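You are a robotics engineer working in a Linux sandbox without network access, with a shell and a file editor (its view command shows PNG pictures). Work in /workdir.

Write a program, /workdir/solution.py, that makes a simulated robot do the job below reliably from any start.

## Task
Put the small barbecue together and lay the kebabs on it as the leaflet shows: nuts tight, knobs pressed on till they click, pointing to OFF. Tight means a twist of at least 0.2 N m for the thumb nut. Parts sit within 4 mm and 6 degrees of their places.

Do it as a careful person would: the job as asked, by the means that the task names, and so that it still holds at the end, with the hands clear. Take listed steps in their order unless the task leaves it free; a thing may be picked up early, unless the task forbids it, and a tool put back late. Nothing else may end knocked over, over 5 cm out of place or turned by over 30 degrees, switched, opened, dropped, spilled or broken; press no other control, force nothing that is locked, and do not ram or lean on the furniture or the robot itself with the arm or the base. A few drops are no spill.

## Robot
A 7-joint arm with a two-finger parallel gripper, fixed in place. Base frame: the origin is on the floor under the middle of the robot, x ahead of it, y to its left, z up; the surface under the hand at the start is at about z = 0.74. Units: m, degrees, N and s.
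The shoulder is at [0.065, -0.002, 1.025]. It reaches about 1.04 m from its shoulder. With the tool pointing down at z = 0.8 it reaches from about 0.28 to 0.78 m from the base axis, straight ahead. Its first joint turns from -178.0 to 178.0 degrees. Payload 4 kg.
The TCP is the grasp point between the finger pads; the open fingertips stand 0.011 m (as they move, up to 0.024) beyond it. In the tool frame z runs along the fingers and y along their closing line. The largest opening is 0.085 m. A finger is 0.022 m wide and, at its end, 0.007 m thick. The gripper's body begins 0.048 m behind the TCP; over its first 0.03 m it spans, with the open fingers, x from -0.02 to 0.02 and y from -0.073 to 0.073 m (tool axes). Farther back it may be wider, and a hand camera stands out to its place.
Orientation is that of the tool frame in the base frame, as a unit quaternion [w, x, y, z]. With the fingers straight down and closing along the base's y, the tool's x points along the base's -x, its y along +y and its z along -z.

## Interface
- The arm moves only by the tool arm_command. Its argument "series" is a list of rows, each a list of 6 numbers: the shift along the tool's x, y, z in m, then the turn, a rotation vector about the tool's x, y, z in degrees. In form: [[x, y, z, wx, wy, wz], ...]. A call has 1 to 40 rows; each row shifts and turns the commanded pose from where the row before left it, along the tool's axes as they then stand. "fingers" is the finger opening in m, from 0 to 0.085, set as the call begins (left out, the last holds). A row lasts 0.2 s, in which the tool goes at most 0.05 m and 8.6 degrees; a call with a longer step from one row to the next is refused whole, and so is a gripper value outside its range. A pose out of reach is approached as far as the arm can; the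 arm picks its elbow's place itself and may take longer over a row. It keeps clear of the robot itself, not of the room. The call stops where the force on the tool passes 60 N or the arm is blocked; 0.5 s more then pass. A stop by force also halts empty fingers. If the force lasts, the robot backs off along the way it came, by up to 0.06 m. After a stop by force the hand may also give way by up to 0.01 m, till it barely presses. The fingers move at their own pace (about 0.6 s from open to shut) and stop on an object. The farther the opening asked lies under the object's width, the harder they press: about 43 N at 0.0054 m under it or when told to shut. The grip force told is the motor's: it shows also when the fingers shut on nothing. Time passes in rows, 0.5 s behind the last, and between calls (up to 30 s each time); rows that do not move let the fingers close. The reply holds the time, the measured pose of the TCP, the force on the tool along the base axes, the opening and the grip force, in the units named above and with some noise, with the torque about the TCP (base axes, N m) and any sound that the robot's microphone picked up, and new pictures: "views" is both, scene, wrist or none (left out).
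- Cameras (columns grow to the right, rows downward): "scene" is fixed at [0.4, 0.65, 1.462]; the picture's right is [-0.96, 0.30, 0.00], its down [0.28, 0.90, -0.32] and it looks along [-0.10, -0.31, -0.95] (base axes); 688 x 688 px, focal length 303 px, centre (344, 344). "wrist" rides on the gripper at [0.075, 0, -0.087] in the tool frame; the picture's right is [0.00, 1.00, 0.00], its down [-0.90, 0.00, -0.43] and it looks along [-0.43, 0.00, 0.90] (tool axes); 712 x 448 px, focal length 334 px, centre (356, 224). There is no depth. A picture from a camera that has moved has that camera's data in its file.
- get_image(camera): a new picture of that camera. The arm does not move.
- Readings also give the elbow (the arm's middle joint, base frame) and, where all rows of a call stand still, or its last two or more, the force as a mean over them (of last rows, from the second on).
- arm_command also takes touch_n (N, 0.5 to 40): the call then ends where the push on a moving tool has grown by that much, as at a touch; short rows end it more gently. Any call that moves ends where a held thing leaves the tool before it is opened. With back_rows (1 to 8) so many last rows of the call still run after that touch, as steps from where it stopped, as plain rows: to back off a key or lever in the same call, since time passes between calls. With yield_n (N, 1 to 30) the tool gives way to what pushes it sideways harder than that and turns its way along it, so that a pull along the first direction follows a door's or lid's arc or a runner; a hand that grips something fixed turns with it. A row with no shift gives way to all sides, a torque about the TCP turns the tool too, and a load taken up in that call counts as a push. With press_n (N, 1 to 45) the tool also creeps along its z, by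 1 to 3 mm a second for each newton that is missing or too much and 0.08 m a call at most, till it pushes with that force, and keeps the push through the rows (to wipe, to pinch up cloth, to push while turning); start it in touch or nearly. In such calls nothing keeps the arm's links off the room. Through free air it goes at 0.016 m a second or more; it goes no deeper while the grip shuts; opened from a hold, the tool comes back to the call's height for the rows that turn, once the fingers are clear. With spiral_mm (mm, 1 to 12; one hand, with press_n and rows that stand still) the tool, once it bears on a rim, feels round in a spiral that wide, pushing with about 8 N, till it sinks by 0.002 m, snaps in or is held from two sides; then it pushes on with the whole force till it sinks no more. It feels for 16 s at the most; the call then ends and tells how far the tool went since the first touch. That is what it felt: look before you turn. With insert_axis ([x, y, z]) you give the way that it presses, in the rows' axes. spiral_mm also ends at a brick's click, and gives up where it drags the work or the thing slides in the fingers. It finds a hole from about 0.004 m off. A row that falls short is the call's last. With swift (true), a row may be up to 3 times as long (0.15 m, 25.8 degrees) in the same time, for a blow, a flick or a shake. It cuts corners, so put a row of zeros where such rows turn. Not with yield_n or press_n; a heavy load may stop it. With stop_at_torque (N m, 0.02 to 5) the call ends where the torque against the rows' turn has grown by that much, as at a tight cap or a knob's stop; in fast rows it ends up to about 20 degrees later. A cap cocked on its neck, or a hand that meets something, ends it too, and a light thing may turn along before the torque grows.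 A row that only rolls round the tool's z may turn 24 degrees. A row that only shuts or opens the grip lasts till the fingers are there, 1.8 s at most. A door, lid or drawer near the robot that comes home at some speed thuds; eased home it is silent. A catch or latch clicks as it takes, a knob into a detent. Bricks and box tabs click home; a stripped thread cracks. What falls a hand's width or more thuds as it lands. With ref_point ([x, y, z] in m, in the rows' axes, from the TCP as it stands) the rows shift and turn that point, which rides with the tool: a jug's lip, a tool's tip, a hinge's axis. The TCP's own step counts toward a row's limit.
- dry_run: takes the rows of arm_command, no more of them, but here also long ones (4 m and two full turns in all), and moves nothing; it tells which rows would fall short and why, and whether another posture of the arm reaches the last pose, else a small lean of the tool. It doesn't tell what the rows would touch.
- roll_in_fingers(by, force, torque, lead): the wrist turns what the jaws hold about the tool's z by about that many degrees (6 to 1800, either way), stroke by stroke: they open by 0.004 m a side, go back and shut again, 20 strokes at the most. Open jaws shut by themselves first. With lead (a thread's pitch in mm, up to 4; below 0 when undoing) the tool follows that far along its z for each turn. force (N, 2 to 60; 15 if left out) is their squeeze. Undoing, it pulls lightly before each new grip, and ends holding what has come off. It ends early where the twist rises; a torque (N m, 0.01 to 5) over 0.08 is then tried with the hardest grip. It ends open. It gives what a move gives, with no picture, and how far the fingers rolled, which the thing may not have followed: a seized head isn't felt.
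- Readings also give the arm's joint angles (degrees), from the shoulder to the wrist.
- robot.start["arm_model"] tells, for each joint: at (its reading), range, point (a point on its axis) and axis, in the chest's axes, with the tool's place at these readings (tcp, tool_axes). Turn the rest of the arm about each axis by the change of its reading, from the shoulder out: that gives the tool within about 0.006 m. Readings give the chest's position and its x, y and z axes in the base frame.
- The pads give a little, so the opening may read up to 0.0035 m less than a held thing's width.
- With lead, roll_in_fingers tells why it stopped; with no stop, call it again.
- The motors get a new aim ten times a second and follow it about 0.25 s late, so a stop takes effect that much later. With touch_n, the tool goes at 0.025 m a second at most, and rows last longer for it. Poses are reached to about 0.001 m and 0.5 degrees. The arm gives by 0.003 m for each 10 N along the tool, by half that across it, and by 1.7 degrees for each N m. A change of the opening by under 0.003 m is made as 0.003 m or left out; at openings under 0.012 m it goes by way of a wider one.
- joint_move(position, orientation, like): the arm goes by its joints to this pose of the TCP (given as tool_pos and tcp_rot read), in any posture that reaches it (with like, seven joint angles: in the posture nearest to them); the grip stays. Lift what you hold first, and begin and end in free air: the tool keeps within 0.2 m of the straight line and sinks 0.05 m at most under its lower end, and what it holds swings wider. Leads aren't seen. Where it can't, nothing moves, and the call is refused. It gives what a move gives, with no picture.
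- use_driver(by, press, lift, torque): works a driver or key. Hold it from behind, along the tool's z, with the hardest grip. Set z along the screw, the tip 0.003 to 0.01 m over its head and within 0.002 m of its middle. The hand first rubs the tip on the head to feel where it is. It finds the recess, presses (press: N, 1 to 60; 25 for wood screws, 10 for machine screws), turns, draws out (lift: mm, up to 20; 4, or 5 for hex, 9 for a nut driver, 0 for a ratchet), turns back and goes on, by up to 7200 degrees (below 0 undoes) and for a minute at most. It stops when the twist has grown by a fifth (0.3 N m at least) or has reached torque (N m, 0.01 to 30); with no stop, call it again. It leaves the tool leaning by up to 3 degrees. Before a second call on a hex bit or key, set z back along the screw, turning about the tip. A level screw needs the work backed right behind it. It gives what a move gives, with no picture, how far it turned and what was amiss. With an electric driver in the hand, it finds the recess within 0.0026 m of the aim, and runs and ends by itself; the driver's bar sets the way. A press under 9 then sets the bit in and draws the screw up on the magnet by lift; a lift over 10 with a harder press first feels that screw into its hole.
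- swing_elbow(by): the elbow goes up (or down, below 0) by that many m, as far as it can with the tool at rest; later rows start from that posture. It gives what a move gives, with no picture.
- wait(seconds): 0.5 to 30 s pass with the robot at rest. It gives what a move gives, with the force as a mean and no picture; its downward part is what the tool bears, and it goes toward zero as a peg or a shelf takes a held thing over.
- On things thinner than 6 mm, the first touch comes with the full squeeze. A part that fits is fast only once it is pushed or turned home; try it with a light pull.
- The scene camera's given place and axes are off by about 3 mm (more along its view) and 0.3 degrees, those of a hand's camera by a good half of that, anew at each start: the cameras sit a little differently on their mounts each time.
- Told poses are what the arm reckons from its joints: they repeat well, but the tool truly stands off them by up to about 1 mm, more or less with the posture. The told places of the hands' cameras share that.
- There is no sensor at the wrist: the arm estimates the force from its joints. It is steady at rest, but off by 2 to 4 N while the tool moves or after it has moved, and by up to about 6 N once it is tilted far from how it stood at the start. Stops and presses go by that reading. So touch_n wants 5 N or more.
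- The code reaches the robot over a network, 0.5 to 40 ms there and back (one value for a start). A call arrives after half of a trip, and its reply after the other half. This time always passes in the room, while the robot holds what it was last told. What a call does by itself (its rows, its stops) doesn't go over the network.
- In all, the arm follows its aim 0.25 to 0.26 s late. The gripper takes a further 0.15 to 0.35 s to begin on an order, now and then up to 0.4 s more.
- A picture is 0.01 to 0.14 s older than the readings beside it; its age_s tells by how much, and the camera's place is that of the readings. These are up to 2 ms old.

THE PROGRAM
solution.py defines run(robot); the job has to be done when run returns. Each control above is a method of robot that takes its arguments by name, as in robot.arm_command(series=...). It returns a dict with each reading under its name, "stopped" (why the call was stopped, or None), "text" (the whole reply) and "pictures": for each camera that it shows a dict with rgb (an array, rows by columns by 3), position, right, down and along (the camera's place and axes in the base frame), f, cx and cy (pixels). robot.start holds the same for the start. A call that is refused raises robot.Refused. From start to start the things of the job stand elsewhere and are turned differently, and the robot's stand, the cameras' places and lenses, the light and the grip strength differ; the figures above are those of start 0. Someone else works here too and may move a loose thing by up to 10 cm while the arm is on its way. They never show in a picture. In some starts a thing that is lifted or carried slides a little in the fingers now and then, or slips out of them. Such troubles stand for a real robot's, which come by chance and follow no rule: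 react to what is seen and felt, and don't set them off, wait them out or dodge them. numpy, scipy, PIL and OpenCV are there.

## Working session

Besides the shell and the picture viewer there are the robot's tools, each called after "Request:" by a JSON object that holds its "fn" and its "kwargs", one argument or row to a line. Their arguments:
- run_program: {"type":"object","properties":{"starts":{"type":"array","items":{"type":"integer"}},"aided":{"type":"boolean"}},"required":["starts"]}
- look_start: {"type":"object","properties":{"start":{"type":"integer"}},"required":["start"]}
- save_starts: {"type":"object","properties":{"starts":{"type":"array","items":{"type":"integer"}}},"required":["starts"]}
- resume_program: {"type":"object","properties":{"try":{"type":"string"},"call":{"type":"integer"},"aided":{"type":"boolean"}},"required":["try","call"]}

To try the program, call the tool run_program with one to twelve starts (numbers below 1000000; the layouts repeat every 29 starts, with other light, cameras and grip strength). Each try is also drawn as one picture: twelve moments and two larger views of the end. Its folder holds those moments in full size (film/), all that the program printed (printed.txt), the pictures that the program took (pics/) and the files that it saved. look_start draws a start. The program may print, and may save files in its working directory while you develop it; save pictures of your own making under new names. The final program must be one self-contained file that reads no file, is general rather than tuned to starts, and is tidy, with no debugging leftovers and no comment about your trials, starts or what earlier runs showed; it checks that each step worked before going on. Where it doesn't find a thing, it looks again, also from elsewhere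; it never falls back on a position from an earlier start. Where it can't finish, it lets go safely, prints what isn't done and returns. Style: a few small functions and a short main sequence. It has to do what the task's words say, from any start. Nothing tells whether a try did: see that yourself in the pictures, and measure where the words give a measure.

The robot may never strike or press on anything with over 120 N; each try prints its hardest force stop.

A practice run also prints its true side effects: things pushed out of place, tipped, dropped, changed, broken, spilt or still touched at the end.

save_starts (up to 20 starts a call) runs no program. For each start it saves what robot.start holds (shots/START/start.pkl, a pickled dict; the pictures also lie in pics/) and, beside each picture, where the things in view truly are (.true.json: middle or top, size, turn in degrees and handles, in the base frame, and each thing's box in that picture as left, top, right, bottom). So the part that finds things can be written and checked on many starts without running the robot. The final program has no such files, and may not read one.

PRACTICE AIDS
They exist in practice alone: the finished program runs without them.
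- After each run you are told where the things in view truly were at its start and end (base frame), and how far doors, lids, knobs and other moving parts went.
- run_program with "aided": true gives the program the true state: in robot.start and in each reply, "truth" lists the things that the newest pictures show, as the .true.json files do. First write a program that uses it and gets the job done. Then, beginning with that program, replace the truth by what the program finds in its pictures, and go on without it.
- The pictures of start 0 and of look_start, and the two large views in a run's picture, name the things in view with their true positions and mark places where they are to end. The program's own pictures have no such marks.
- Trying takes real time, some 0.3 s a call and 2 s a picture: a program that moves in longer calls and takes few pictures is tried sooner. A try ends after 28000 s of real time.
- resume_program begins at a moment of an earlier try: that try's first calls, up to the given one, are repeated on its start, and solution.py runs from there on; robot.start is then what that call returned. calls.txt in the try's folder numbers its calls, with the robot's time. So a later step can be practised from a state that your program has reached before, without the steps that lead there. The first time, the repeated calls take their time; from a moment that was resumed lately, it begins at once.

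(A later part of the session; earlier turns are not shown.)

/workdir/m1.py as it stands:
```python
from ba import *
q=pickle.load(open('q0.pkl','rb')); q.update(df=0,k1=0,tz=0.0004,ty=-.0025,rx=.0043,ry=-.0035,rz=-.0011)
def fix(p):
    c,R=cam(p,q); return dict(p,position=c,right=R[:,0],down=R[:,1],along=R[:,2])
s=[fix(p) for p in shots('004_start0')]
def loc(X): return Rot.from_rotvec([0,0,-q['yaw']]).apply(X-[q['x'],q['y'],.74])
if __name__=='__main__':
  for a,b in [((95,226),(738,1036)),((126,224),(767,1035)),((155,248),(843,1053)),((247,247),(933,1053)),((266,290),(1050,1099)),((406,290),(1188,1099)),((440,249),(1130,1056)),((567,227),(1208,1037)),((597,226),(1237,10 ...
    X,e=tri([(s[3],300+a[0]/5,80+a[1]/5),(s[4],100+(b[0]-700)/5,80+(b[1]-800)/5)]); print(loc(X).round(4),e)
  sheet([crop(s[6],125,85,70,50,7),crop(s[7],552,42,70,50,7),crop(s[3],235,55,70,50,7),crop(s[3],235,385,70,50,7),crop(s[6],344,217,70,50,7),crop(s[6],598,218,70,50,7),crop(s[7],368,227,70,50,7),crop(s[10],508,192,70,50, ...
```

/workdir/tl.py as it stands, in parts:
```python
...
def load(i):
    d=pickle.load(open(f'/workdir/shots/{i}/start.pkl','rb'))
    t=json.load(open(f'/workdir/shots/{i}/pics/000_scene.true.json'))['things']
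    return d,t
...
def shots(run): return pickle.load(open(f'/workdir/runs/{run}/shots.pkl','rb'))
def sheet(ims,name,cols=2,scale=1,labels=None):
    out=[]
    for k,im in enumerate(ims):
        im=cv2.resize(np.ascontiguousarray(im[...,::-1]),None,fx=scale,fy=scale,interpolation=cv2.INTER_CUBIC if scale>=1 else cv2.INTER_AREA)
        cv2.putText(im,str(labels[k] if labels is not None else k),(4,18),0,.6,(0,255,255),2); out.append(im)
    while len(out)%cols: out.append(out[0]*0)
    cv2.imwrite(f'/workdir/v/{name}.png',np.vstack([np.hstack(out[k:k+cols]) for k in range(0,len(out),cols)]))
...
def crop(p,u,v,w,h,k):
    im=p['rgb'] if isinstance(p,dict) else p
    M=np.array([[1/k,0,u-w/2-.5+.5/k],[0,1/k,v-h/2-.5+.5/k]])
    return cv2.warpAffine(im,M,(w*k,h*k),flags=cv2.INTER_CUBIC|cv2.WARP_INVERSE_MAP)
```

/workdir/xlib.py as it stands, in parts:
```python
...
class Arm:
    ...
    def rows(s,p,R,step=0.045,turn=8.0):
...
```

View /workdir/v/a.png

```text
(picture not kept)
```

```bash
cd /workdir; mkdir -p src; python3 -c "
from m1 import *
seen=set()
for r in ('004_start0','007_start0','008_start0'):
  for p in shots(r):
    for t in p['truth']:
        if t['name'] not in seen and t['name'] in('leaflet','kebab tray'): seen.add(t['name']); print(t)
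def at(p,u,v,z):
    r=ray(p,u,v); return p['position']+r*(z-p['position'][2])/r[2]
a,b=at(s[2],214,52,.74),at(s[2],611,13,.74); print(a,b,np.linalg.norm(a-b))
s3=shots('003_start0'); d,t=load(0)
for o in [[(d['pictures']['scene'],345,559),(fix(s3[2]),632,315)],[(d['pictures']['scene'],44,497),(fix(s3[2]),89,330)]]: print(tri(o))
# kebab
K=np.array([.653,.19,.744]); R=Rot.from_euler('z',58,degrees=True)
S=[fix(p) for p in shots('008_start0')]
sheet([crop(S[11],356,200,240,400,2),crop(S[14],356,224,240,400,2),crop(S[3],356,300,120,200,4)],'a',3)
for k,pts in ((11,[(340,200,.009),(372,200,.009),(356,200,.02),(356,107,.018),(325,70,.014),(386,70,.014),(349,150,.012),(363,150,.012),(356,313,.02)]),):
    for u,v,z in pts: print(u,v,R.inv().apply(at(S[k],u,v,.744+z)-K).round(4))
"
```

```text
{'name': 'leaflet', 'centre': [0.602, 0.64, 0.873], 'size': [0.42, 0.193, 0.265], 'yaw': -28.0, 'tilt': 0, 'foot_top_z': [0.74, 1.005]}
{'name': 'kebab tray', 'centre': [0.719, 0.149, 0.746], 'size': [0.225, 0.32, 0.012], 'yaw': -32.0, 'tilt': 0, 'foot_top_z': [0.74, 0.752]}
[0.37397818 0.65580662 0.74      ] [0.75362413 0.45788225 0.74      ] 0.42814144921846775
(array([0.43999577, 0.78065845, 1.00643575]), [[-0.6, 0.3], [1.4, -0.3]])
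(array([0.80830931, 0.58989284, 1.00730033]), [[-0.8, -0.8], [2.3, -0.6]])
340 200 [-0.0778  0.0084  0.009 ]
372 200 [-0.0778 -0.0085  0.009 ]
356 200 [-0.0736 -0.0002  0.02  ]
356 107 [-0.0302 -0.0002  0.018 ]
325 70 [-0.0154  0.0133  0.014 ]
386 70 [-0.0154 -0.0133  0.014 ]
349 150 [-0.0507  0.0032  0.012 ]
363 150 [-0.0507 -0.0036  0.012 ]
356 313 [-1.441e-01 -1.000e-04  2.000e-02]
```

View /workdir/v/a.png

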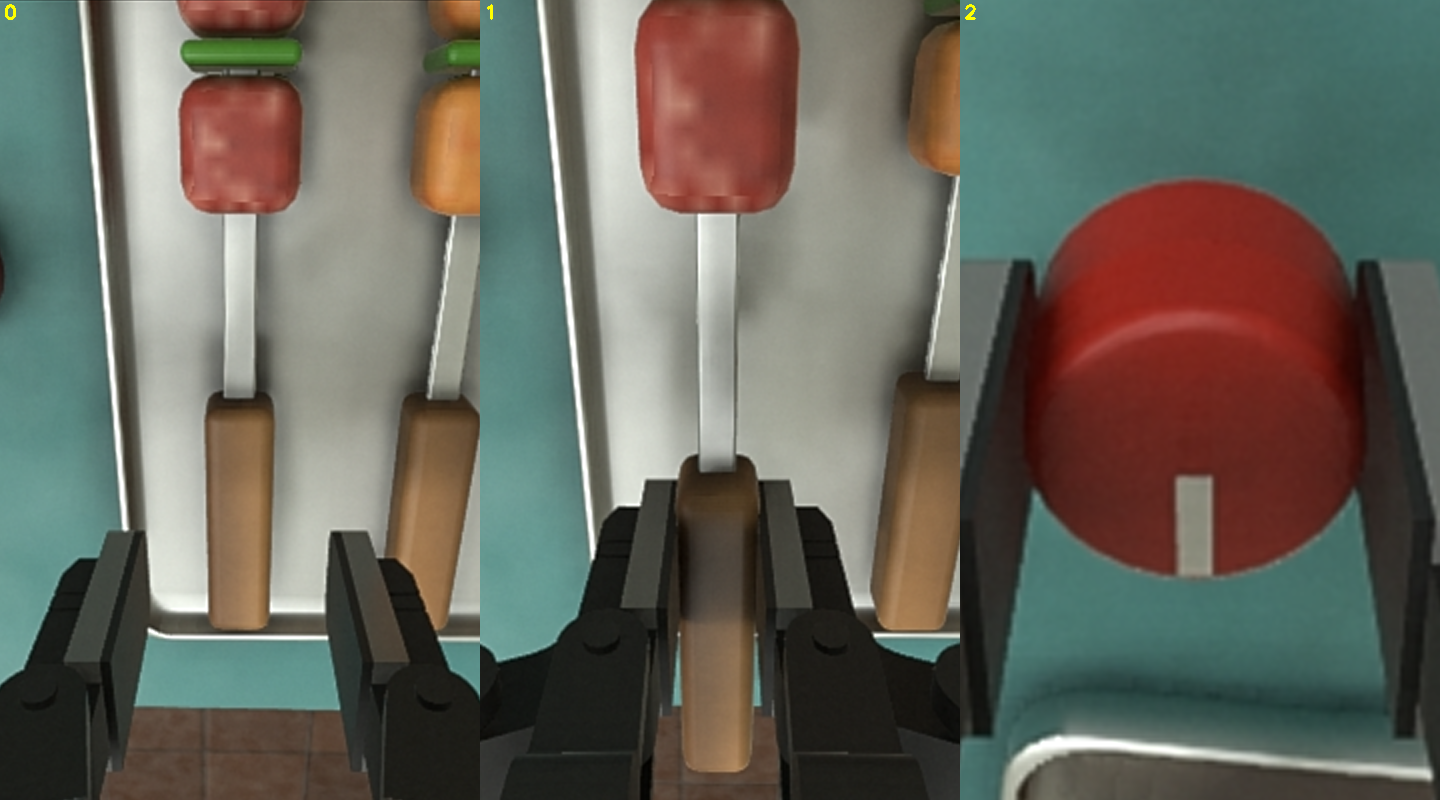

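```bash
cd /workdir; cat > src/a_geom.py <<'E'
"""Assembles the small barbecue and lays the kebabs on it, in the leaflet's order.

Poses are 4 x 4 matrices. The barbecue's frame has x toward its back and y to its left; a
part's frame lies in the middle of its underside, with x along the part.
"""
from dataclasses import dataclass, field
from functools import cached_property
from itertools import product

import cv2
import numpy as np
from scipy.optimize import least_squares
from scipy.spatial.transform import Rotation

TABLE_Z = 0.74
UP = np.array([0.0, 0.0, 1.0])
SIDES = (-1, 1)


class Setback(Exception):
    """A step did not work out."""


# ---------------------------------------------------------------- geometry

def frame(x=0.0, y=0.0, z=0.0, rx=0.0, ry=0.0, rz=0.0):
    """The pose with this position and rotation vector (degrees)."""
    return frames(np.array([[x, y, z, rx, ry, rz]], float))[0]


def frames(rows):
    poses = np.tile(np.eye(4), (len(rows), 1, 1))
    poses[:, :3, :3] = Rotation.from_rotvec(rows[:, 3:], degrees=True).as_matrix()
    poses[:, :3, 3] = rows[:, :3]
    return poses


def numbers(pose):
    """The position and rotation vector (degrees) of a pose."""
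    return np.r_[pose[:3, 3], Rotation.from_matrix(pose[:3, :3]).as_rotvec(degrees=True)]


def inverse(pose):
    return np.linalg.inv(pose)


def carry(pose, points):
    """Points given in a pose's frame (or in each of many), in the frame around it."""
    turned = np.asarray(points, float) @ np.swapaxes(pose[..., :3, :3], -1, -2)
    return turned + (pose[:3, 3] if pose.ndim == 2 else pose[:, None, :3, 3])


def shifted(pose, by):
    return frame(*by) @ pose


def heading(pose):
    return np.degrees(np.arctan2(pose[1, 0], pose[0, 0]))


def slant(pose):
    """The angle between a pose's z axis and the vertical."""
    return np.degrees(np.arccos(min(1.0, abs(pose[2, 2]))))


def wrap(angle, period=360):
    return (angle + period / 2) % period - period / 2


def apart(a, b):
    return np.linalg.norm(a[:3, 3] - b[:3, 3])


def ramp(value, low, high):
    return np.clip((value - low) / (high - low), 0, 1)


def grid(xs, ys, zs):
    return np.array(list(product(*map(np.atleast_1d, (xs, ys, zs)))), float)


E
cat > src/b_shapes.py <<'E'
# ---------------------------------------------------------------- what the things look like

COLOURS = TABLE, STEEL, DARK, BRASS, RED, ORANGE, GREEN = range(7)


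@dataclass(eq=False)
class Shape:
    """A thing's edges and coloured spots (to see it) and its boxes (to keep clear of it)."""
    name: str
    period: float = 360                 # the turn about z after which it looks the same
    edge_rows: list = field(default_factory=list)
    spot_rows: list = field(default_factory=list)
    boxes: list = field(default_factory=list)

    def line(self, a, b, count=4, radius=0.0, facing=UP):
        """A straight edge; with a radius, both outlines of a rod along it."""
        a, b = np.array(a, float), np.array(b, float)
        along = (b - a) / np.linalg.norm(b - a)
        for share, side in product((np.arange(count) + 0.5) / count, {radius, -radius}):
            self.edge_rows.append([*(a + share * (b - a)), *along, *facing, side])

    def outline(self, xs, ys, z, counts=(4, 4)):
        for x, y in zip(xs, ys):
            self.line((xs[0], y, z), (xs[1], y, z), counts[0])
            self.line((x, ys[0], z), (x, ys[1], z), counts[1])

    def circle(self, x, y, z, radius, count=12, side=0):
        """A level circle; with side 1 or -1 only the half toward or away from the eye shows."""
        for angle in np.arange(count) * 2 * np.pi / count:
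            out = np.array([np.cos(angle), np.sin(angle), 0])
            self.edge_rows.append([*((x, y, z) + radius * out), -out[1], out[0], 0,
                                   *(side * out if side else UP), 0])

    def paint(self, points, colour, weight):
        """Spots that have a colour or, with a negative weight, must not have it."""
        self.spot_rows += [[*point, colour, weight / len(points)] for point in points]

    def box(self, xs, ys, zs):
        self.boxes.append(np.sort([xs, ys, zs], axis=1).T)

    @cached_property
    def edges(self):
        return np.array(self.edge_rows)

    @cached_property
    def spots(self):
        return np.array(self.spot_rows)

    @cached_property
    def hull(self):
        """Points over the surface of the boxes."""
        return np.vstack([box_points(box) for box in self.boxes])


def box_points(box, step=0.012):
    points = grid(*(np.linspace(a, b, 2 + int((b - a) / step)) for a, b in box.T))
    return points[(np.isclose(points, box[0]) | np.isclose(points, box[1])).any(axis=1)]


def ring(radius, z, count=8):
    angles = np.arange(count) * 2 * np.pi / count
    return np.c_[radius * np.cos(angles), radius * np.sin(angles), np.full(count, z)]


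def span(half, count=None):
    return np.linspace(-half, half, count or 2)


RIM, STUD_TOP, STEM_TOP = 0.085, 0.103, 0.054
STUDS = [(x * 0.093, y * 0.138) for x, y in ((1, 1), (1, -1), (-1, 1), (-1, -1))]
BAYS = (0.062, -0.062)
STEM_X = -0.138


def barbecue_shape():
    shape = Shape("barbecue")
    shape.outline(span(0.1047), span(0.16), RIM, (14, 22))
    shape.outline(span(0.0816), span(0.1487), RIM, (12, 20))
    shape.outline((-0.1748, -0.1047), span(0.1198), 0.0398, (6, 16))
    for x, y in STUDS:
        shape.line((x, y, RIM + 0.005), (x, y, STUD_TOP - 0.002), 2, radius=0.003)
    for y in BAYS:
        shape.line((STEM_X, y, 0.042), (STEM_X, y, STEM_TOP - 0.002), 2, radius=0.003)
        for end, side in product(SIDES, SIDES):
            ends = (end * 0.063, end * 0.0816)
            shape.outline(ends, (y + side * 0.0289, y + side * 0.0331), 0.0604, (2, 1))
            shape.outline(ends, (y + side * 0.0133, y + side * 0.0259), 0.0505, (2, 1))
    shape.paint(np.vstack([grid(span(0.093), span(0.12, 7), RIM),
                           grid(span(0.07, 4), span(0.154), RIM)]), DARK, 2)
    shape.paint(grid((-0.165, -0.15), span(0.105, 6), 0.04), STEEL, 1)
    shape.paint(grid((-0.165, -0.15), span(0.105, 6), 0.04), DARK, -0.5)
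    shape.paint(np.vstack([grid(0.125, span(0.15, 5), RIM), grid(span(0.1, 4), span(0.18), RIM),
                           grid(-0.19, span(0.11, 4), 0.04)]), DARK, -1)
    shape.paint(np.vstack([grid(-0.19, span(0.11, 4), 0.04), grid(-0.16, span(0.14), 0.04)]), TABLE, 1)
    for side in SIDES:
        shape.box((side * 0.0815, side * 0.105), span(0.16), (0, RIM))
        shape.box(span(0.105), (side * 0.149, side * 0.16), (0, RIM))
        for y in BAYS:
            shape.box((side * 0.063, side * 0.082), (y - 0.033, y + 0.033), (0, 0.026))
            for wing in SIDES:
                shape.box((side * 0.063, side * 0.082), (y + wing * 0.011, y + wing * 0.033), (0, 0.05))
    shape.box(span(0.105), span(0.16), (0, 0.018))
    shape.box((-0.175, -0.105), span(0.12), (0, 0.04))
    shape.box(span(0.09), span(0.178), (0, 0.004))
    shape.box((0.105, 0.131), span(0.007), (0.02, 0.045))
    for x, y in STUDS:
        shape.box(x + span(0.003), y + span(0.003), (RIM + 0.001, STUD_TOP))
    for y in BAYS:
        shape.box(STEM_X + span(0.003), y + span(0.003), (0.041, STEM_TOP))
    return shape


def leaflet_shape():
    """The frame lies in the middle of the front's lower edge; the front leans back."""
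    shape, top = Shape("leaflet"), np.array([0.14, 0, 0.265])
    shape.line((0, -0.21, 0), (0, 0.21, 0), 20)
    for y in span(0.21):
        shape.line((0, y, 0), (0, y, 0) + top / 2, 8)
    front = np.vstack([grid(0, span(0.2, 7), 0) + share * top for share in (0.04, 0.2, 0.36)])
    shape.paint(front, STEEL, 1)
    shape.paint(np.vstack([grid(-0.012, span(0.2, 7), 0), grid(-0.005, span(0.225), 0)]), TABLE, 1)
    for share in np.arange(0, 1, 0.1):
        shape.box((share * top[0], 0.195), span(0.212), (0, (share + 0.1) * top[2]))
    return shape


def burner_shape():
    shape = Shape("burner tube", 180)
    for end in SIDES:
        shape.outline((end * 0.0646, end * 0.079), span(0.0097), 0.02, (3, 5))
    shape.line((-0.06, 0, 0.01), (0.06, 0, 0.01), 12, radius=0.009)
    shape.paint(grid(span(0.073, 9), span(0.004), 0.017), BRASS, 2)
    shape.paint(np.vstack([grid(span(0.06, 5), span(0.016), 0.01), grid(span(0.09), 0, 0.01)]), BRASS, -1)
    shape.box(span(0.0795), span(0.01), (0, 0.02))
    return shape


def cover_shape():
    shape = Shape("flame cover", 180)
    shape.line((-0.08, 0, 0.028), (0.08, 0, 0.028), 10)
    for side in SIDES:
        shape.line((-0.08, side * 0.025, 0.015), (0.08, side * 0.025, 0.015), 14)
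        for x in span(0.0797):
            shape.line((x, side * 0.025, 0.015), (x, 0, 0.028), 5)
    shape.paint(grid(span(0.072, 7), span(0.017), 0.019), STEEL, 2)
    shape.paint(np.vstack([grid(span(0.07, 5), span(0.033), 0.015),
                           grid(span(0.089), span(0.012), 0.02)]), STEEL, -1.5)
    shape.box(span(0.08), span(0.025), (0, 0.02))
    shape.box(span(0.08), span(0.012), (0.02, 0.028))
    return shape


def rail_shape():
    shape = Shape("skewer rail", 180)
    shape.outline(span(0.152), span(0.011), 0.004, (22, 4))
    for side in SIDES:
        shape.circle(side * 0.138, 0, 0.004, 0.0038, 8)
        for x in (0.014, 0.036, 0.064, 0.086, 0.098):
            shape.line((side * x, -0.002, 0.03), (side * x, 0.002, 0.03), 1)
        for x in (0.02, 0.03, 0.07, 0.08):
            shape.line((side * x, -0.002, 0.019), (side * x, 0.002, 0.019), 1)
        for x in (-0.05, 0, 0.05):
            shape.line((x - 0.014, side * 0.002, 0.03), (x + 0.014, side * 0.002, 0.03), 3)
    ends = grid((-0.147, -0.125, -0.11, 0.11, 0.125, 0.147), span(0.005), 0.004)
    shape.paint(np.vstack([ends, grid(span(0.08, 5), span(0.006), 0.004)]), STEEL, 2)
    shape.paint(np.vstack([grid(span(0.14, 7), span(0.019), 0.004),
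                           grid(span(0.162), span(0.004), 0.004)]), STEEL, -1.5)
    shape.box(span(0.152), span(0.011), (0, 0.004))
    shape.box(span(0.098), span(0.002), (0.004, 0.03))
    return shape


def nut_shape():
    shape = Shape("thumb nut", 1)
    shape.circle(0, 0, 0.016, 0.003, 16)
    shape.circle(0, 0, 0.0155, 0.0127, 24, side=-1)
    shape.circle(0, 0, 0.016, 0.012, 24, side=1)
    shape.paint(ring(0.008, 0.016), BRASS, 2)
    shape.paint(ring(0.021, 0.012, 12), BRASS, -1)
    shape.box(span(0.012), span(0.012), (0, 0.016))
    return shape


def knob_shape():
    """The white mark points along -x."""
    shape = Shape("gas knob")
    shape.circle(0, 0, 0.0205, 0.0157, 24, side=-1)
    shape.circle(0, 0, 0.0005, 0.0158, 24, side=1)
    shape.outline((-0.015, -0.004), span(0.0015), 0.021, (6, 2))
    shape.paint(np.delete(ring(0.01, 0.021), 4, axis=0), RED, 2)
    shape.paint(grid((-0.012, -0.009, -0.006), 0, 0.021), RED, -0.5)
    shape.paint(ring(0.026, 0.01, 12), RED, -1)
    shape.box(span(0.015), span(0.015), (0, 0.021))
    return shape


def kebab_shape(name, meat):
    """The handle lies toward -x."""
    shape, cubes = Shape(name), np.arange(4) * 0.034 - 0.017
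    shape.line((-0.142, 0, 0.012), (-0.08, 0, 0.012), 8, radius=0.0092)
    shape.line((-0.072, 0, 0.013), (-0.034, 0, 0.013), 5, radius=0.0038)
    shape.line((0.11, 0, 0.013), (0.142, 0, 0.013), 4, radius=0.0038)
    shape.line((-0.0305, -0.008, 0.015), (-0.0305, 0.008, 0.015), 5)
    shape.line((-0.076, -0.006, 0.013), (-0.076, 0.006, 0.013), 4)
    shape.line((-0.1455, -0.006, 0.019), (-0.1455, 0.006, 0.019), 4)
    for x in cubes:
        shape.line((x - 0.007, 0, 0.013), (x + 0.007, 0, 0.013), 3, radius=0.0132)
        for edge in (x + 0.015, x + 0.019):
            shape.line((edge, -0.008, 0.022), (edge, 0.008, 0.022), 2)
    shape.paint(grid(np.r_[cubes - 0.005, cubes + 0.005], span(0.005), 0.024), meat, 2)
    shape.paint(grid(cubes + 0.017, span(0.005), 0.023), GREEN, 0.5)
    shape.paint(grid((-0.137, -0.12, -0.1, -0.084), span(0.003), 0.02), ORANGE, 1)
    shape.paint(grid((-0.062, -0.045, 0.12), 0, 0.013), meat, -0.5)
    shape.box((-0.146, -0.076), span(0.009), (0.003, 0.021))
    shape.box((-0.076, 0.146), span(0.004), (0.011, 0.013))
    shape.box((-0.03, 0.104), span(0.013), (0, 0.024))
    return shape


def tray_shape():
    shape = Shape("tray", 180)
    shape.box(span(0.16), span(0.1125), (0, 0.004))
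    for side in SIDES:
        shape.box(span(0.16), (side * 0.108, side * 0.1125), (0, 0.012))
        shape.box((side * 0.155, side * 0.16), span(0.1125), (0, 0.012))
    return shape


BARBECUE, LEAFLET, TRAY = barbecue_shape(), leaflet_shape(), tray_shape()
BURNER, COVER, RAIL, NUT, KNOB = burner_shape(), cover_shape(), rail_shape(), nut_shape(), knob_shape()
LAMB, CHICKEN = kebab_shape("lamb kebab", RED), kebab_shape("chicken kebab", ORANGE)


def fingertip(gap):
    """How far the fingertips stand beyond the TCP at an opening."""
    return np.sqrt(0.057 ** 2 - (gap / 2 - 0.0057) ** 2) - 0.0325


def finger_boxes(gap):
    tip, face, boxes = fingertip(gap), gap / 2, []
    for side in SIDES:
        for half, inner, outer, back, front in (
                (0.011, face, face + 0.007, tip - 0.0375, tip),
                (0.011, face + 0.005, face + 0.014, tip - 0.04, tip - 0.007),
                (0.0195, face + 0.001, face + 0.016, tip - 0.062, tip - 0.038),
                (0.012, face + 0.012, face + 0.033, tip - 0.062, tip - 0.042),
                (0.02, min(face, 0.008), 0.073, -0.095, tip - 0.062)):
            boxes.append(np.sort([span(half), (side * inner, side * outer), (back, front)], axis=1).T)
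    return boxes


E
cat > src/c_vision.py <<'E'
# ---------------------------------------------------------------- seeing

TABLE_TINT = np.array([0.63, 1.0, 0.95], np.float32)
BINS = 8


class View:
    """A picture with its camera's pose, and the colours and edges found in it."""

    def __init__(self, picture, camera=None, tool=None, gap=None):
        self.rgb = np.asarray(picture["rgb"], np.float32)[..., :3]
        self.focal, self.centre = picture["f"], np.array([picture["cx"], picture["cy"]]) - 0.5
        self.size = np.array(self.rgb.shape[1::-1])
        self.camera = camera_pose(picture) if camera is None else camera
        self.tool, self.gap = tool, gap

    def pixels(self, seen):
        """Where points given in the camera's frame lie in the picture."""
        return seen[..., :2] * (self.focal / np.maximum(seen[..., 2:], 1e-3)) + self.centre

    def look_up(self, seen):
        """The row and column of each point, and whether the picture shows that pixel."""
        spot = np.clip(self.pixels(seen) + 0.5, 0, self.size - 1).astype(int)
        return spot[..., 1], spot[..., 0], self.shown[spot[..., 1], spot[..., 0]]

    @cached_property
    def shown(self):
        """The pixels that the hand's own fingers leave free."""
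        mask = np.zeros(self.rgb.shape[:2], np.uint8)
        mask[2:-2, 2:-2] = 1
        if self.tool is not None:
            for box in finger_boxes(self.gap):
                corners = self.pixels(carry(inverse(self.camera) @ self.tool, grid(*box.T)))
                cv2.fillConvexPoly(mask, cv2.convexHull(corners.round().astype(np.int32)), 0)
        return cv2.erode(mask, np.ones((3, 3))).astype(bool)

    @cached_property
    def colours(self):
        """How much each pixel has of each of the COLOURS, with the table as the white balance."""
        rgb = cv2.GaussianBlur(self.rgb, (0, 0), 0.7) + 4
        r, g, b = rgb[::4, ::4].reshape(-1, 3).T
        teal = (g > 1.25 * r) & (b > 1.15 * r) & (g > 60)
        level = 130
        if teal.mean() > 0.03:
            tint = np.median(np.c_[r, g, b][teal], axis=0)
            level = tint[1]
            rgb *= np.clip(TABLE_TINT * level / tint, 0.92, 1.08)
        r, g, b = np.moveaxis(rgb, 2, 0)
        cool, warm, hue = (g - r) / g, (r - b) / r, (g - b) / np.maximum(r - b, 1)
        grey = ramp(cool, 0.24, 0.14) * ramp(warm, 0.33, 0.22) * ramp(b / g, 0.62, 0.72)
        strong, bright = ramp(warm, 0.22, 0.38), ramp(np.maximum(r, g) / level, 0.6, 0.8)
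        return np.stack([ramp(cool, 0.14, 0.24) * ramp(b / g, 0.65, 0.8) * ramp(g / level, 0.3, 0.5),
                         grey * bright,
                         grey * (1 - bright),
                         strong * ramp(hue, 0.45, 0.6) * ramp(cool, 0.3, 0.15),
                         strong * ramp(hue, 0.3, 0.18),
                         strong * ramp(hue, 0.2, 0.32) * ramp(hue, 0.8, 0.66),
                         ramp(cool, 0.1, 0.25) * ramp(b / g, 0.8, 0.62)])

    @cached_property
    def tones(self):
        return cv2.GaussianBlur(np.sqrt(self.rgb + 10), (0, 0), 0.8)

    @cached_property
    def edge_distance(self):
        """For each of the BINS directions, each pixel's distance to an edge that runs so."""
        slopes = np.stack([cv2.Sobel(self.tones, cv2.CV_32F, *order) for order in ((1, 0), (0, 1))])
        channel = (slopes ** 2).sum(axis=0).argmax(axis=2)
        dx, dy = np.take_along_axis(slopes, channel[None, ..., None], axis=3)[..., 0]
        edge = cv2.Canny(*((100 * d).astype(np.int16) for d in (dx, dy)), 60, 120, L2gradient=True) > 0
        way = np.arctan2(dx, -dy) * BINS / np.pi
        return np.stack([cv2.distanceTransform(np.uint8(~(edge & (abs(wrap(way - k, BINS)) < 1.1))),
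                                               cv2.DIST_L2, 3) for k in range(BINS)])


def camera_pose(picture):
    pose = frame(*picture["position"])
    axes = np.column_stack([picture[axis] for axis in ("right", "down", "along")])
    pose[:3, :3] = Rotation.from_matrix(axes).as_matrix()
    return pose


def unhidden(view, points, things):
    """Which of the points no box of the things (pairs of shape and pose) hides."""
    free = np.ones(len(points), bool)
    for shape, pose in things:
        start = carry(inverse(pose), points)
        way = carry(inverse(pose), view.camera[:3, 3]) - start + 1e-9
        for low, high in shape.boxes:
            a, b = (low + 0.001 - start) / way, (high - 0.001 - start) / way
            enter, leave = np.minimum(a, b).max(axis=1), np.maximum(a, b).min(axis=1)
            free &= (enter > leave) | (leave < 0)
    return free


def edges_seen(placed, edges):
    """Edge points and a point a little along each, in the camera's frame, and which face it."""
    turn = np.swapaxes(placed[..., :3, :3], -1, -2)
    points, along = carry(placed, edges[:, :3]), edges[:, 3:6] @ turn
    facing = ((edges[:, 6:9] @ turn) * points).sum(axis=-1) < 0
    across = np.cross(along, points)
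    points = points + edges[:, 9:] * across / (np.linalg.norm(across, axis=-1, keepdims=True) + 1e-9)
    return points, points + 0.001 * along, facing


def colour_score(view, spots, seen):
    """How well the spots, given in the camera's frame, have their colours (0 to 1)."""
    row, column, shown = view.look_up(seen)
    has, weight = view.colours[spots[:, 3].astype(int), row, column], spots[:, 4]
    agrees = np.where(shown, np.where(weight > 0, has, 1 - has), 0.5)
    return agrees @ abs(weight) / abs(weight).sum()


def edge_score(view, edges, placed, slack):
    """The share of the visible edge points that have an edge within the slack (m)."""
    points, ahead, facing = edges_seen(placed, edges)
    row, column, shown = view.look_up(points)
    step = view.pixels(ahead) - view.pixels(points)
    way = np.round(np.arctan2(step[..., 1], step[..., 0]) * BINS / np.pi).astype(int) % BINS
    reach = 1.5 + slack * view.focal / np.maximum(points[..., 2], 0.05)
    near = np.exp(-(view.edge_distance[way, row, column] / reach) ** 2)
    shown &= facing
    return (near * shown).sum(axis=-1) / np.maximum(shown.sum(axis=-1), 0.25 * len(edges))


def rate(view, shape, poses, slack=0.0003, hiders=()):
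    """The colour and edge scores of a shape at each of the poses."""
    placed = inverse(view.camera) @ poses
    spots = shape.spots[unhidden(view, carry(poses[0], shape.spots[:, :3]), hiders)]
    edges = shape.edges[unhidden(view, carry(poses[0], shape.edges[:, :3]), hiders)]
    if len(spots) < 4 or len(edges) < 8:
        return np.zeros((2, len(poses)))
    return np.array([colour_score(view, spots, carry(placed, spots[:, :3])),
                     edge_score(view, edges, placed, slack)])


def search(view, shape, pose, spread, hiders=(), count=300):
    """The best pose around a guess; spread tells how far to try each of its six numbers."""
    chance, spread = np.random.default_rng(0), np.array(spread, float)
    best, scale = np.zeros((1, 6)), 1.0
    size = np.linalg.norm(spread[:3]) + np.radians(spread[3:].max()) * abs(shape.edges[:, :3]).mean()
    for _ in range(5):
        trials = best[chance.integers(len(best), size=count)] + chance.normal(size=(count, 6)) * spread * scale
        trials = np.vstack([best, trials])
        scores = rate(view, shape, pose @ frames(trials), 0.35 * size * scale, hiders).sum(axis=0)
        best, scale = trials[np.argsort(-scores)[:8]], 0.45 * scale
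    return pose @ frame(*best[0])


def edge_matches(view, shape, pose, reach, hiders=()):
    """Model edge points with the picture's edge found across each: point, normal and weight."""
    points, ahead, facing = edges_seen(inverse(view.camera) @ pose, shape.edges)
    keep = facing & view.look_up(points)[2] & unhidden(view, carry(view.camera, points), hiders)
    if not keep.any():
        return shape.edges[:0], np.zeros((0, 2)), np.zeros((0, 2)), np.zeros(0)
    pixel = view.pixels(points[keep])
    normal = (view.pixels(ahead[keep]) - pixel)[:, ::-1] * (1, -1)
    normal /= np.linalg.norm(normal, axis=1, keepdims=True) + 1e-9
    steps = np.arange(-reach - 1, reach + 1.1, 0.5)
    line = (pixel[:, None] + normal[:, None] * steps[:, None]).astype(np.float32)
    profile = cv2.remap(view.tones, line[..., 0], line[..., 1], cv2.INTER_CUBIC)
    slope, steps = np.linalg.norm(profile[:, 2:] - profile[:, :-2], axis=2), steps[1:-1]
    before, at, after = slope[:, :-2], slope[:, 1:-1], slope[:, 2:]
    merit = ((at >= before) & (at > after)) * np.tanh(at / 0.6) / (1 + (steps[1:-1] / reach) ** 2)
    index = np.arange(len(merit)), merit.argmax(axis=1)
    bend = np.minimum(before[index] - 2 * at[index] + after[index], -1e-6)
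    offset = steps[1:-1][index[1]] + np.clip(0.25 * (before[index] - after[index]) / bend, -0.5, 0.5)
    weight = ramp(at[index], 0.15, 0.5) * (merit[index] > 0)
    return shape.edges[keep], pixel + normal * offset[:, None], normal, weight


def misfit(view, placed, matches):
    edges, found, normal, weight = matches
    return ((view.pixels(edges_seen(placed, edges)[0]) - found) * normal).sum(axis=1) * weight


def solve(residuals, spread, start, softness):
    """The numbers that make the residuals (pixels) small while they stay within their spread."""
    spread = np.array(spread, float)
    free = spread > 0

    def expand(values):
        full = np.zeros(len(spread))
        full[free] = values * spread[free]
        return full

    def cost(values):
        errors = residuals(expand(values))
        return np.r_[2 * softness * np.sign(errors) * np.sqrt(np.log1p((errors / softness) ** 2)), values]

    return expand(least_squares(cost, start[free] / spread[free], max_nfev=12, diff_step=None).x)


def refine(view, shape, pose, spread, hiders=(), reaches=(5, 3, 2)):
    """The pose near the given one at which the shape's edges lie on those of the picture."""
    change, placed = np.zeros(6), inverse(view.camera) @ pose
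    for reach in reaches:
        matches = edge_matches(view, shape, pose @ frame(*change), reach, hiders)
        change = solve(lambda c: misfit(view, placed @ frame(*c), matches), spread, change, reach / 3)
    return pose @ frame(*change)


def flat(shift, turn):
    """The spread of a thing that lies on a level surface."""
    return np.array([shift, shift, 0, 0, 0, turn])


def proposals(view, shape, places, headings, count):
    """The poses, from all places and headings, at which the shape's colours agree best."""
    seen = carry(inverse(view.camera), places).astype(np.float32)
    if not len(seen):
        return []
    scores = np.array([colour_score(view, shape.spots, seen[:, None] + np.float32(
        carry(frame(rz=turn), shape.spots[:, :3]) @ view.camera[:3, :3])) for turn in headings])
    best, found = scores.max(axis=0), []
    while len(found) < count and best.max() > 0.66:
        index = best.argmax()
        found.append(frame(*places[index], rz=headings[scores[:, index].argmax()]))
        offset = abs(carry(inverse(found[-1]), places))
        best[(offset[:, :2] < np.maximum(0.6 * abs(shape.hull[:, :2]).max(axis=0), 0.02)).all(axis=1)] = 0
    return found


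E
cat > dev.py <<'E'
import glob,time,types,sys
from tl import load,sheet,crop,pickle,json
def build(upto='z'): return ''.join(open(f).read() for f in sorted(glob.glob('/workdir/src/*.py')) if f.split('/')[-1][0]<=upto)
open('/workdir/core.py','w').write(build())
from core import *
MOUNT0=frame(.07547,.00025,-.08815)@frame(ry=-25.5)@frame(rz=90)
def draw(view,items,k=1,spots=False):
    im=cv2.resize(view.rgb.astype(np.uint8),None,fx=k,fy=k,interpolation=cv2.INTER_CUBIC)
    for sh,pose,*lab in items:
        pl=inverse(view.camera)@pose; p,a,f=edges_seen(pl,sh.edges)
        for u in view.pixels(p[f&view.look_up(p)[2]]): cv2.circle(im,tuple((((u+.5)*k-.5)*16).astype(int)),12,(255,0,255),-1,shift=4)
        if lab: cv2.putText(im,str(lab[0]),tuple((view.pixels(pl[:3,3]).clip(-999,9999)*k).astype(int)+5),0,.4,(255,255,0))
    return im
E
cat > t1.py <<'E'
from dev import *
out=[];B={}
for i in range(29):
    d,t=load(i); v=View(d['pictures']['scene']); t0=time.time()
    P=grid(np.arange(0,.9,.015),np.arange(-.8,.8,.015),TABLE_Z); r=np.hypot(P[:,0]-.06,P[:,1]); P=P[(r>.3)&(r<.8)]
    c=[]
    for p in proposals(v,BARBECUE,P,np.arange(-90,91,5),3):
        h=[(BARBECUE,p)]
        p=search(v,BARBECUE,p,flat(.008,3),h); p=refine(v,BARBECUE,p,flat(.01,3),[(BARBECUE,p)],(3,2)); c.append((rate(v,BARBECUE,p[None],hiders=[(BARBECUE,p)])[:,0],p))
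    c.sort(key=lambda x:-x[0].sum()); b=c[0][1]
    P=carry(b,grid(np.arange(.11,.4,.01),np.arange(-.25,.25,.01),0))
    l=[search(v,LEAFLET,p,flat(.008,3)) for p in proposals(v,LEAFLET,P,heading(b)+np.arange(-40,41,4),1)]
    B[i]=(b,l[0] if l else None)
    print(i,[x[0].round(2) for x in c],numbers(b)[[0,1,5]].round(3),[(rate(v,LEAFLET,p[None],.002)[:,0].round(2),numbers(inverse(b)@p)[[0,1,5]].round(3)) for p in l],'stud r',max(np.hypot(*(carry(b,[*s,0])[:2]-[.06,0])) for s in STUDS).round(3),round(time.time()-t0,1))
pickle.dump(B,open('B.pkl','wb'))
S=shots=pickle.load(open('runs/005_start0/shots.pkl','rb'))
for k,g in ((7,.085),(10,.05),(13,.02),(15,.0)):
    v=View(S[k],tool=camera_pose(S[k])@inverse(MOUNT0),gap=g); im=v.rgb.copy(); im[~v.shown]+=(70,0,0); out.append(im.clip(0,255).astype(np.uint8)[224:])
sheet(out,'a')
E
python3 t1.py
```

```text
0 [array([0.97, 0.77]), array([0.64, 0.39]), array([0.68, 0.28])] [ 0.403  0.41  57.289] [(array([0.93, 0.99]), array([ 0.201, -0.052,  5.524]))] stud r 0.656 1.0
1 [array([0.9 , 0.77]), array([0.74, 0.41]), array([0.68, 0.45])] [ 0.454  0.305 35.253] [(array([0.86, 0.92]), array([ 0.235,  0.091, -0.607]))] stud r 0.612 0.8
2 [array([0.93, 0.7 ]), array([0.7 , 0.44])] [ 0.459  0.285 38.891] [(array([0.93, 0.96]), array([ 0.273, -0.132, -3.657]))] stud r 0.606 0.8
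3 [array([0.96, 0.81]), array([0.66, 0.3 ])] [ 0.373  0.408 44.585] [(array([0.92, 0.98]), array([ 0.219, -0.114,  5.318]))] stud r 0.638 0.8
4 [array([0.96, 0.84]), array([0.73, 0.5 ]), array([0.75, 0.37])] [ 0.586 -0.04  -2.804] [(array([0.83, 0.54]), array([ 0.301, -0.157, 17.34 ]))] stud r 0.639 0.8
5 [array([0.93, 0.81]), array([0.72, 0.44]), array([0.69, 0.46])] [ 0.472  0.335 30.503] [(array([0.9 , 0.98]), array([ 0.267, -0.126,  7.342]))] stud r 0.655 0.9
6 [array([0.84, 0.76]), array([0.69, 0.51]), array([0.64, 0.51])] [ 0.454 -0.213  0.023] [(array([0.95, 0.97]), array([ 0.236, -0.112, -3.268]))] stud r 0.6 0.9
7 [array([0.85, 0.71]), array([0.71, 0.44]), array([0.7 , 0.38])] [ 0.476  0.373 35.307] [(array([0.93, 0.97]), array([ 0.272, -0.121, 11.29 ]))] stud r 0.679 0.9
8 [array([0.91, 0.78]), array([0.71, 0.48]), array([0.7 , 0.45])] [ 0.477  0.229 34.869] [(array([0.91, 0.99]), array([ 0.277,  0.11 , -6.581]))] stud r 0.597 0.9
9 [array([0.95, 0.77]), array([0.74, 0.32]), array([0.67, 0.29])] [ 0.446  0.288 41.142] [(array([0.92, 0.98]), array([ 0.283, -0.077, -4.493]))] stud r 0.599 0.9
10 [array([0.72, 0.77]), array([0.65, 0.41])] [  0.56   -0.102 -14.341] [(array([0.98, 0.96]), array([  0.249,  -0.089, -15.266]))] stud r 0.624 0.8
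11 [array([0.95, 0.78]), array([0.71, 0.49]), array([0.69, 0.47])] [ 0.557 -0.147  5.702] [(array([0.95, 0.97]), array([ 0.258,  0.018, -7.712]))] stud r 0.663 0.8
12 [array([0.78, 0.84])] [  0.551  -0.255 -38.496] [(array([0.93, 1.  ]), array([ 0.243, -0.077,  0.92 ]))] stud r 0.681 0.7
13 [array([0.87, 0.8 ]), array([0.7 , 0.46])] [ 0.524 -0.075  1.159] [(array([0.95, 0.98]), array([ 0.28 , -0.04 ,  0.043]))] stud r 0.598 0.8
14 [array([0.95, 0.77]), array([0.75, 0.5 ]), array([0.75, 0.44])] [ 0.509  0.153 30.597] [(array([0.91, 0.98]), array([  0.285,   0.076, -10.104]))] stud r 0.605 0.9
15 [array([0.97, 0.73]), array([0.7 , 0.46])] [ 0.386  0.355 43.172] [(array([0.96, 0.95]), array([  0.239,   0.148, -15.102]))] stud r 0.599 0.8
16 [array([0.67, 0.83]), array([0.68, 0.44]), array([0.62, 0.31])] [  0.481  -0.098 -13.941] [(array([0.94, 0.99]), array([  0.256,   0.155, -10.354]))] stud r 0.545 0.8
17 [array([0.85, 0.75]), array([0.75, 0.47]), array([0.7 , 0.41])] [ 0.452  0.305 43.403] [(array([0.93, 0.98]), array([0.215, 0.137, 0.493]))] stud r 0.616 0.9
18 [array([0.93, 0.76]), array([0.71, 0.44])] [ 0.447  0.375 45.41 ] [(array([0.93, 1.  ]), array([ 0.263,  0.096, -8.866]))] stud r 0.649 0.8
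19 [array([0.92, 0.71]), array([0.75, 0.45]), array([0.77, 0.36])] [ 0.588  0.17  13.645] [(array([0.93, 0.97]), array([ 0.273,  0.035, -3.935]))] stud r 0.67 0.9
20 [array([0.91, 0.8 ]), array([0.66, 0.37]), array([0.67, 0.3 ])] [ 0.49  -0.164 -4.013] [(array([0.93, 0.99]), array([ 0.257, -0.021,  3.348]))] stud r 0.599 0.8
21 [array([0.98, 0.83]), array([0.67, 0.44])] [ 0.443  0.37  37.834] [(array([0.95, 0.97]), array([ 0.275, -0.105, -5.25 ]))] stud r 0.652 0.8
22 [array([0.93, 0.81]), array([0.69, 0.47]), array([0.62, 0.33])] [ 0.546  0.074 12.446] [(array([0.9, 1. ]), array([2.5500e-01, 4.0000e-03, 1.5839e+01]))] stud r 0.608 0.8
23 [array([0.89, 0.82])] [ 0.604 -0.042 -0.674] [(array([0.93, 0.98]), array([ 0.278, -0.047, 16.822]))] stud r 0.661 0.7
24 [array([0.89, 0.8 ]), array([0.76, 0.51]), array([0.68, 0.3 ])] [ 0.531  0.255 36.618] [(array([0.71, 0.29]), array([ 0.395, -0.199, 37.805]))] stud r 0.659 0.8
25 [array([0.88, 0.8 ]), array([0.7 , 0.44])] [ 0.398  0.414 40.339] [(array([0.94, 0.99]), array([ 0.196,  0.132, -4.523]))] stud r 0.661 0.8
26 [array([0.89, 0.67]), array([0.75, 0.32]), array([0.69, 0.34])] [0.652 0.23  7.485] [(array([0.83, 0.34]), array([  0.398,   0.217, -29.712]))] stud r 0.767 0.9
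27 [array([0.85, 0.75]), array([0.73, 0.44]), array([0.67, 0.44])] [0.606 0.033 7.748] [(array([0.97, 0.99]), array([  0.233,   0.078, -11.884]))] stud r 0.663 0.9
28 [array([0.94, 0.73]), array([0.76, 0.42]), array([0.68, 0.19])] [ 0.478  0.373 45.367] [(array([0.93, 0.99]), array([ 0.286, -0.006,  1.074]))] stud r 0.675 0.9
```

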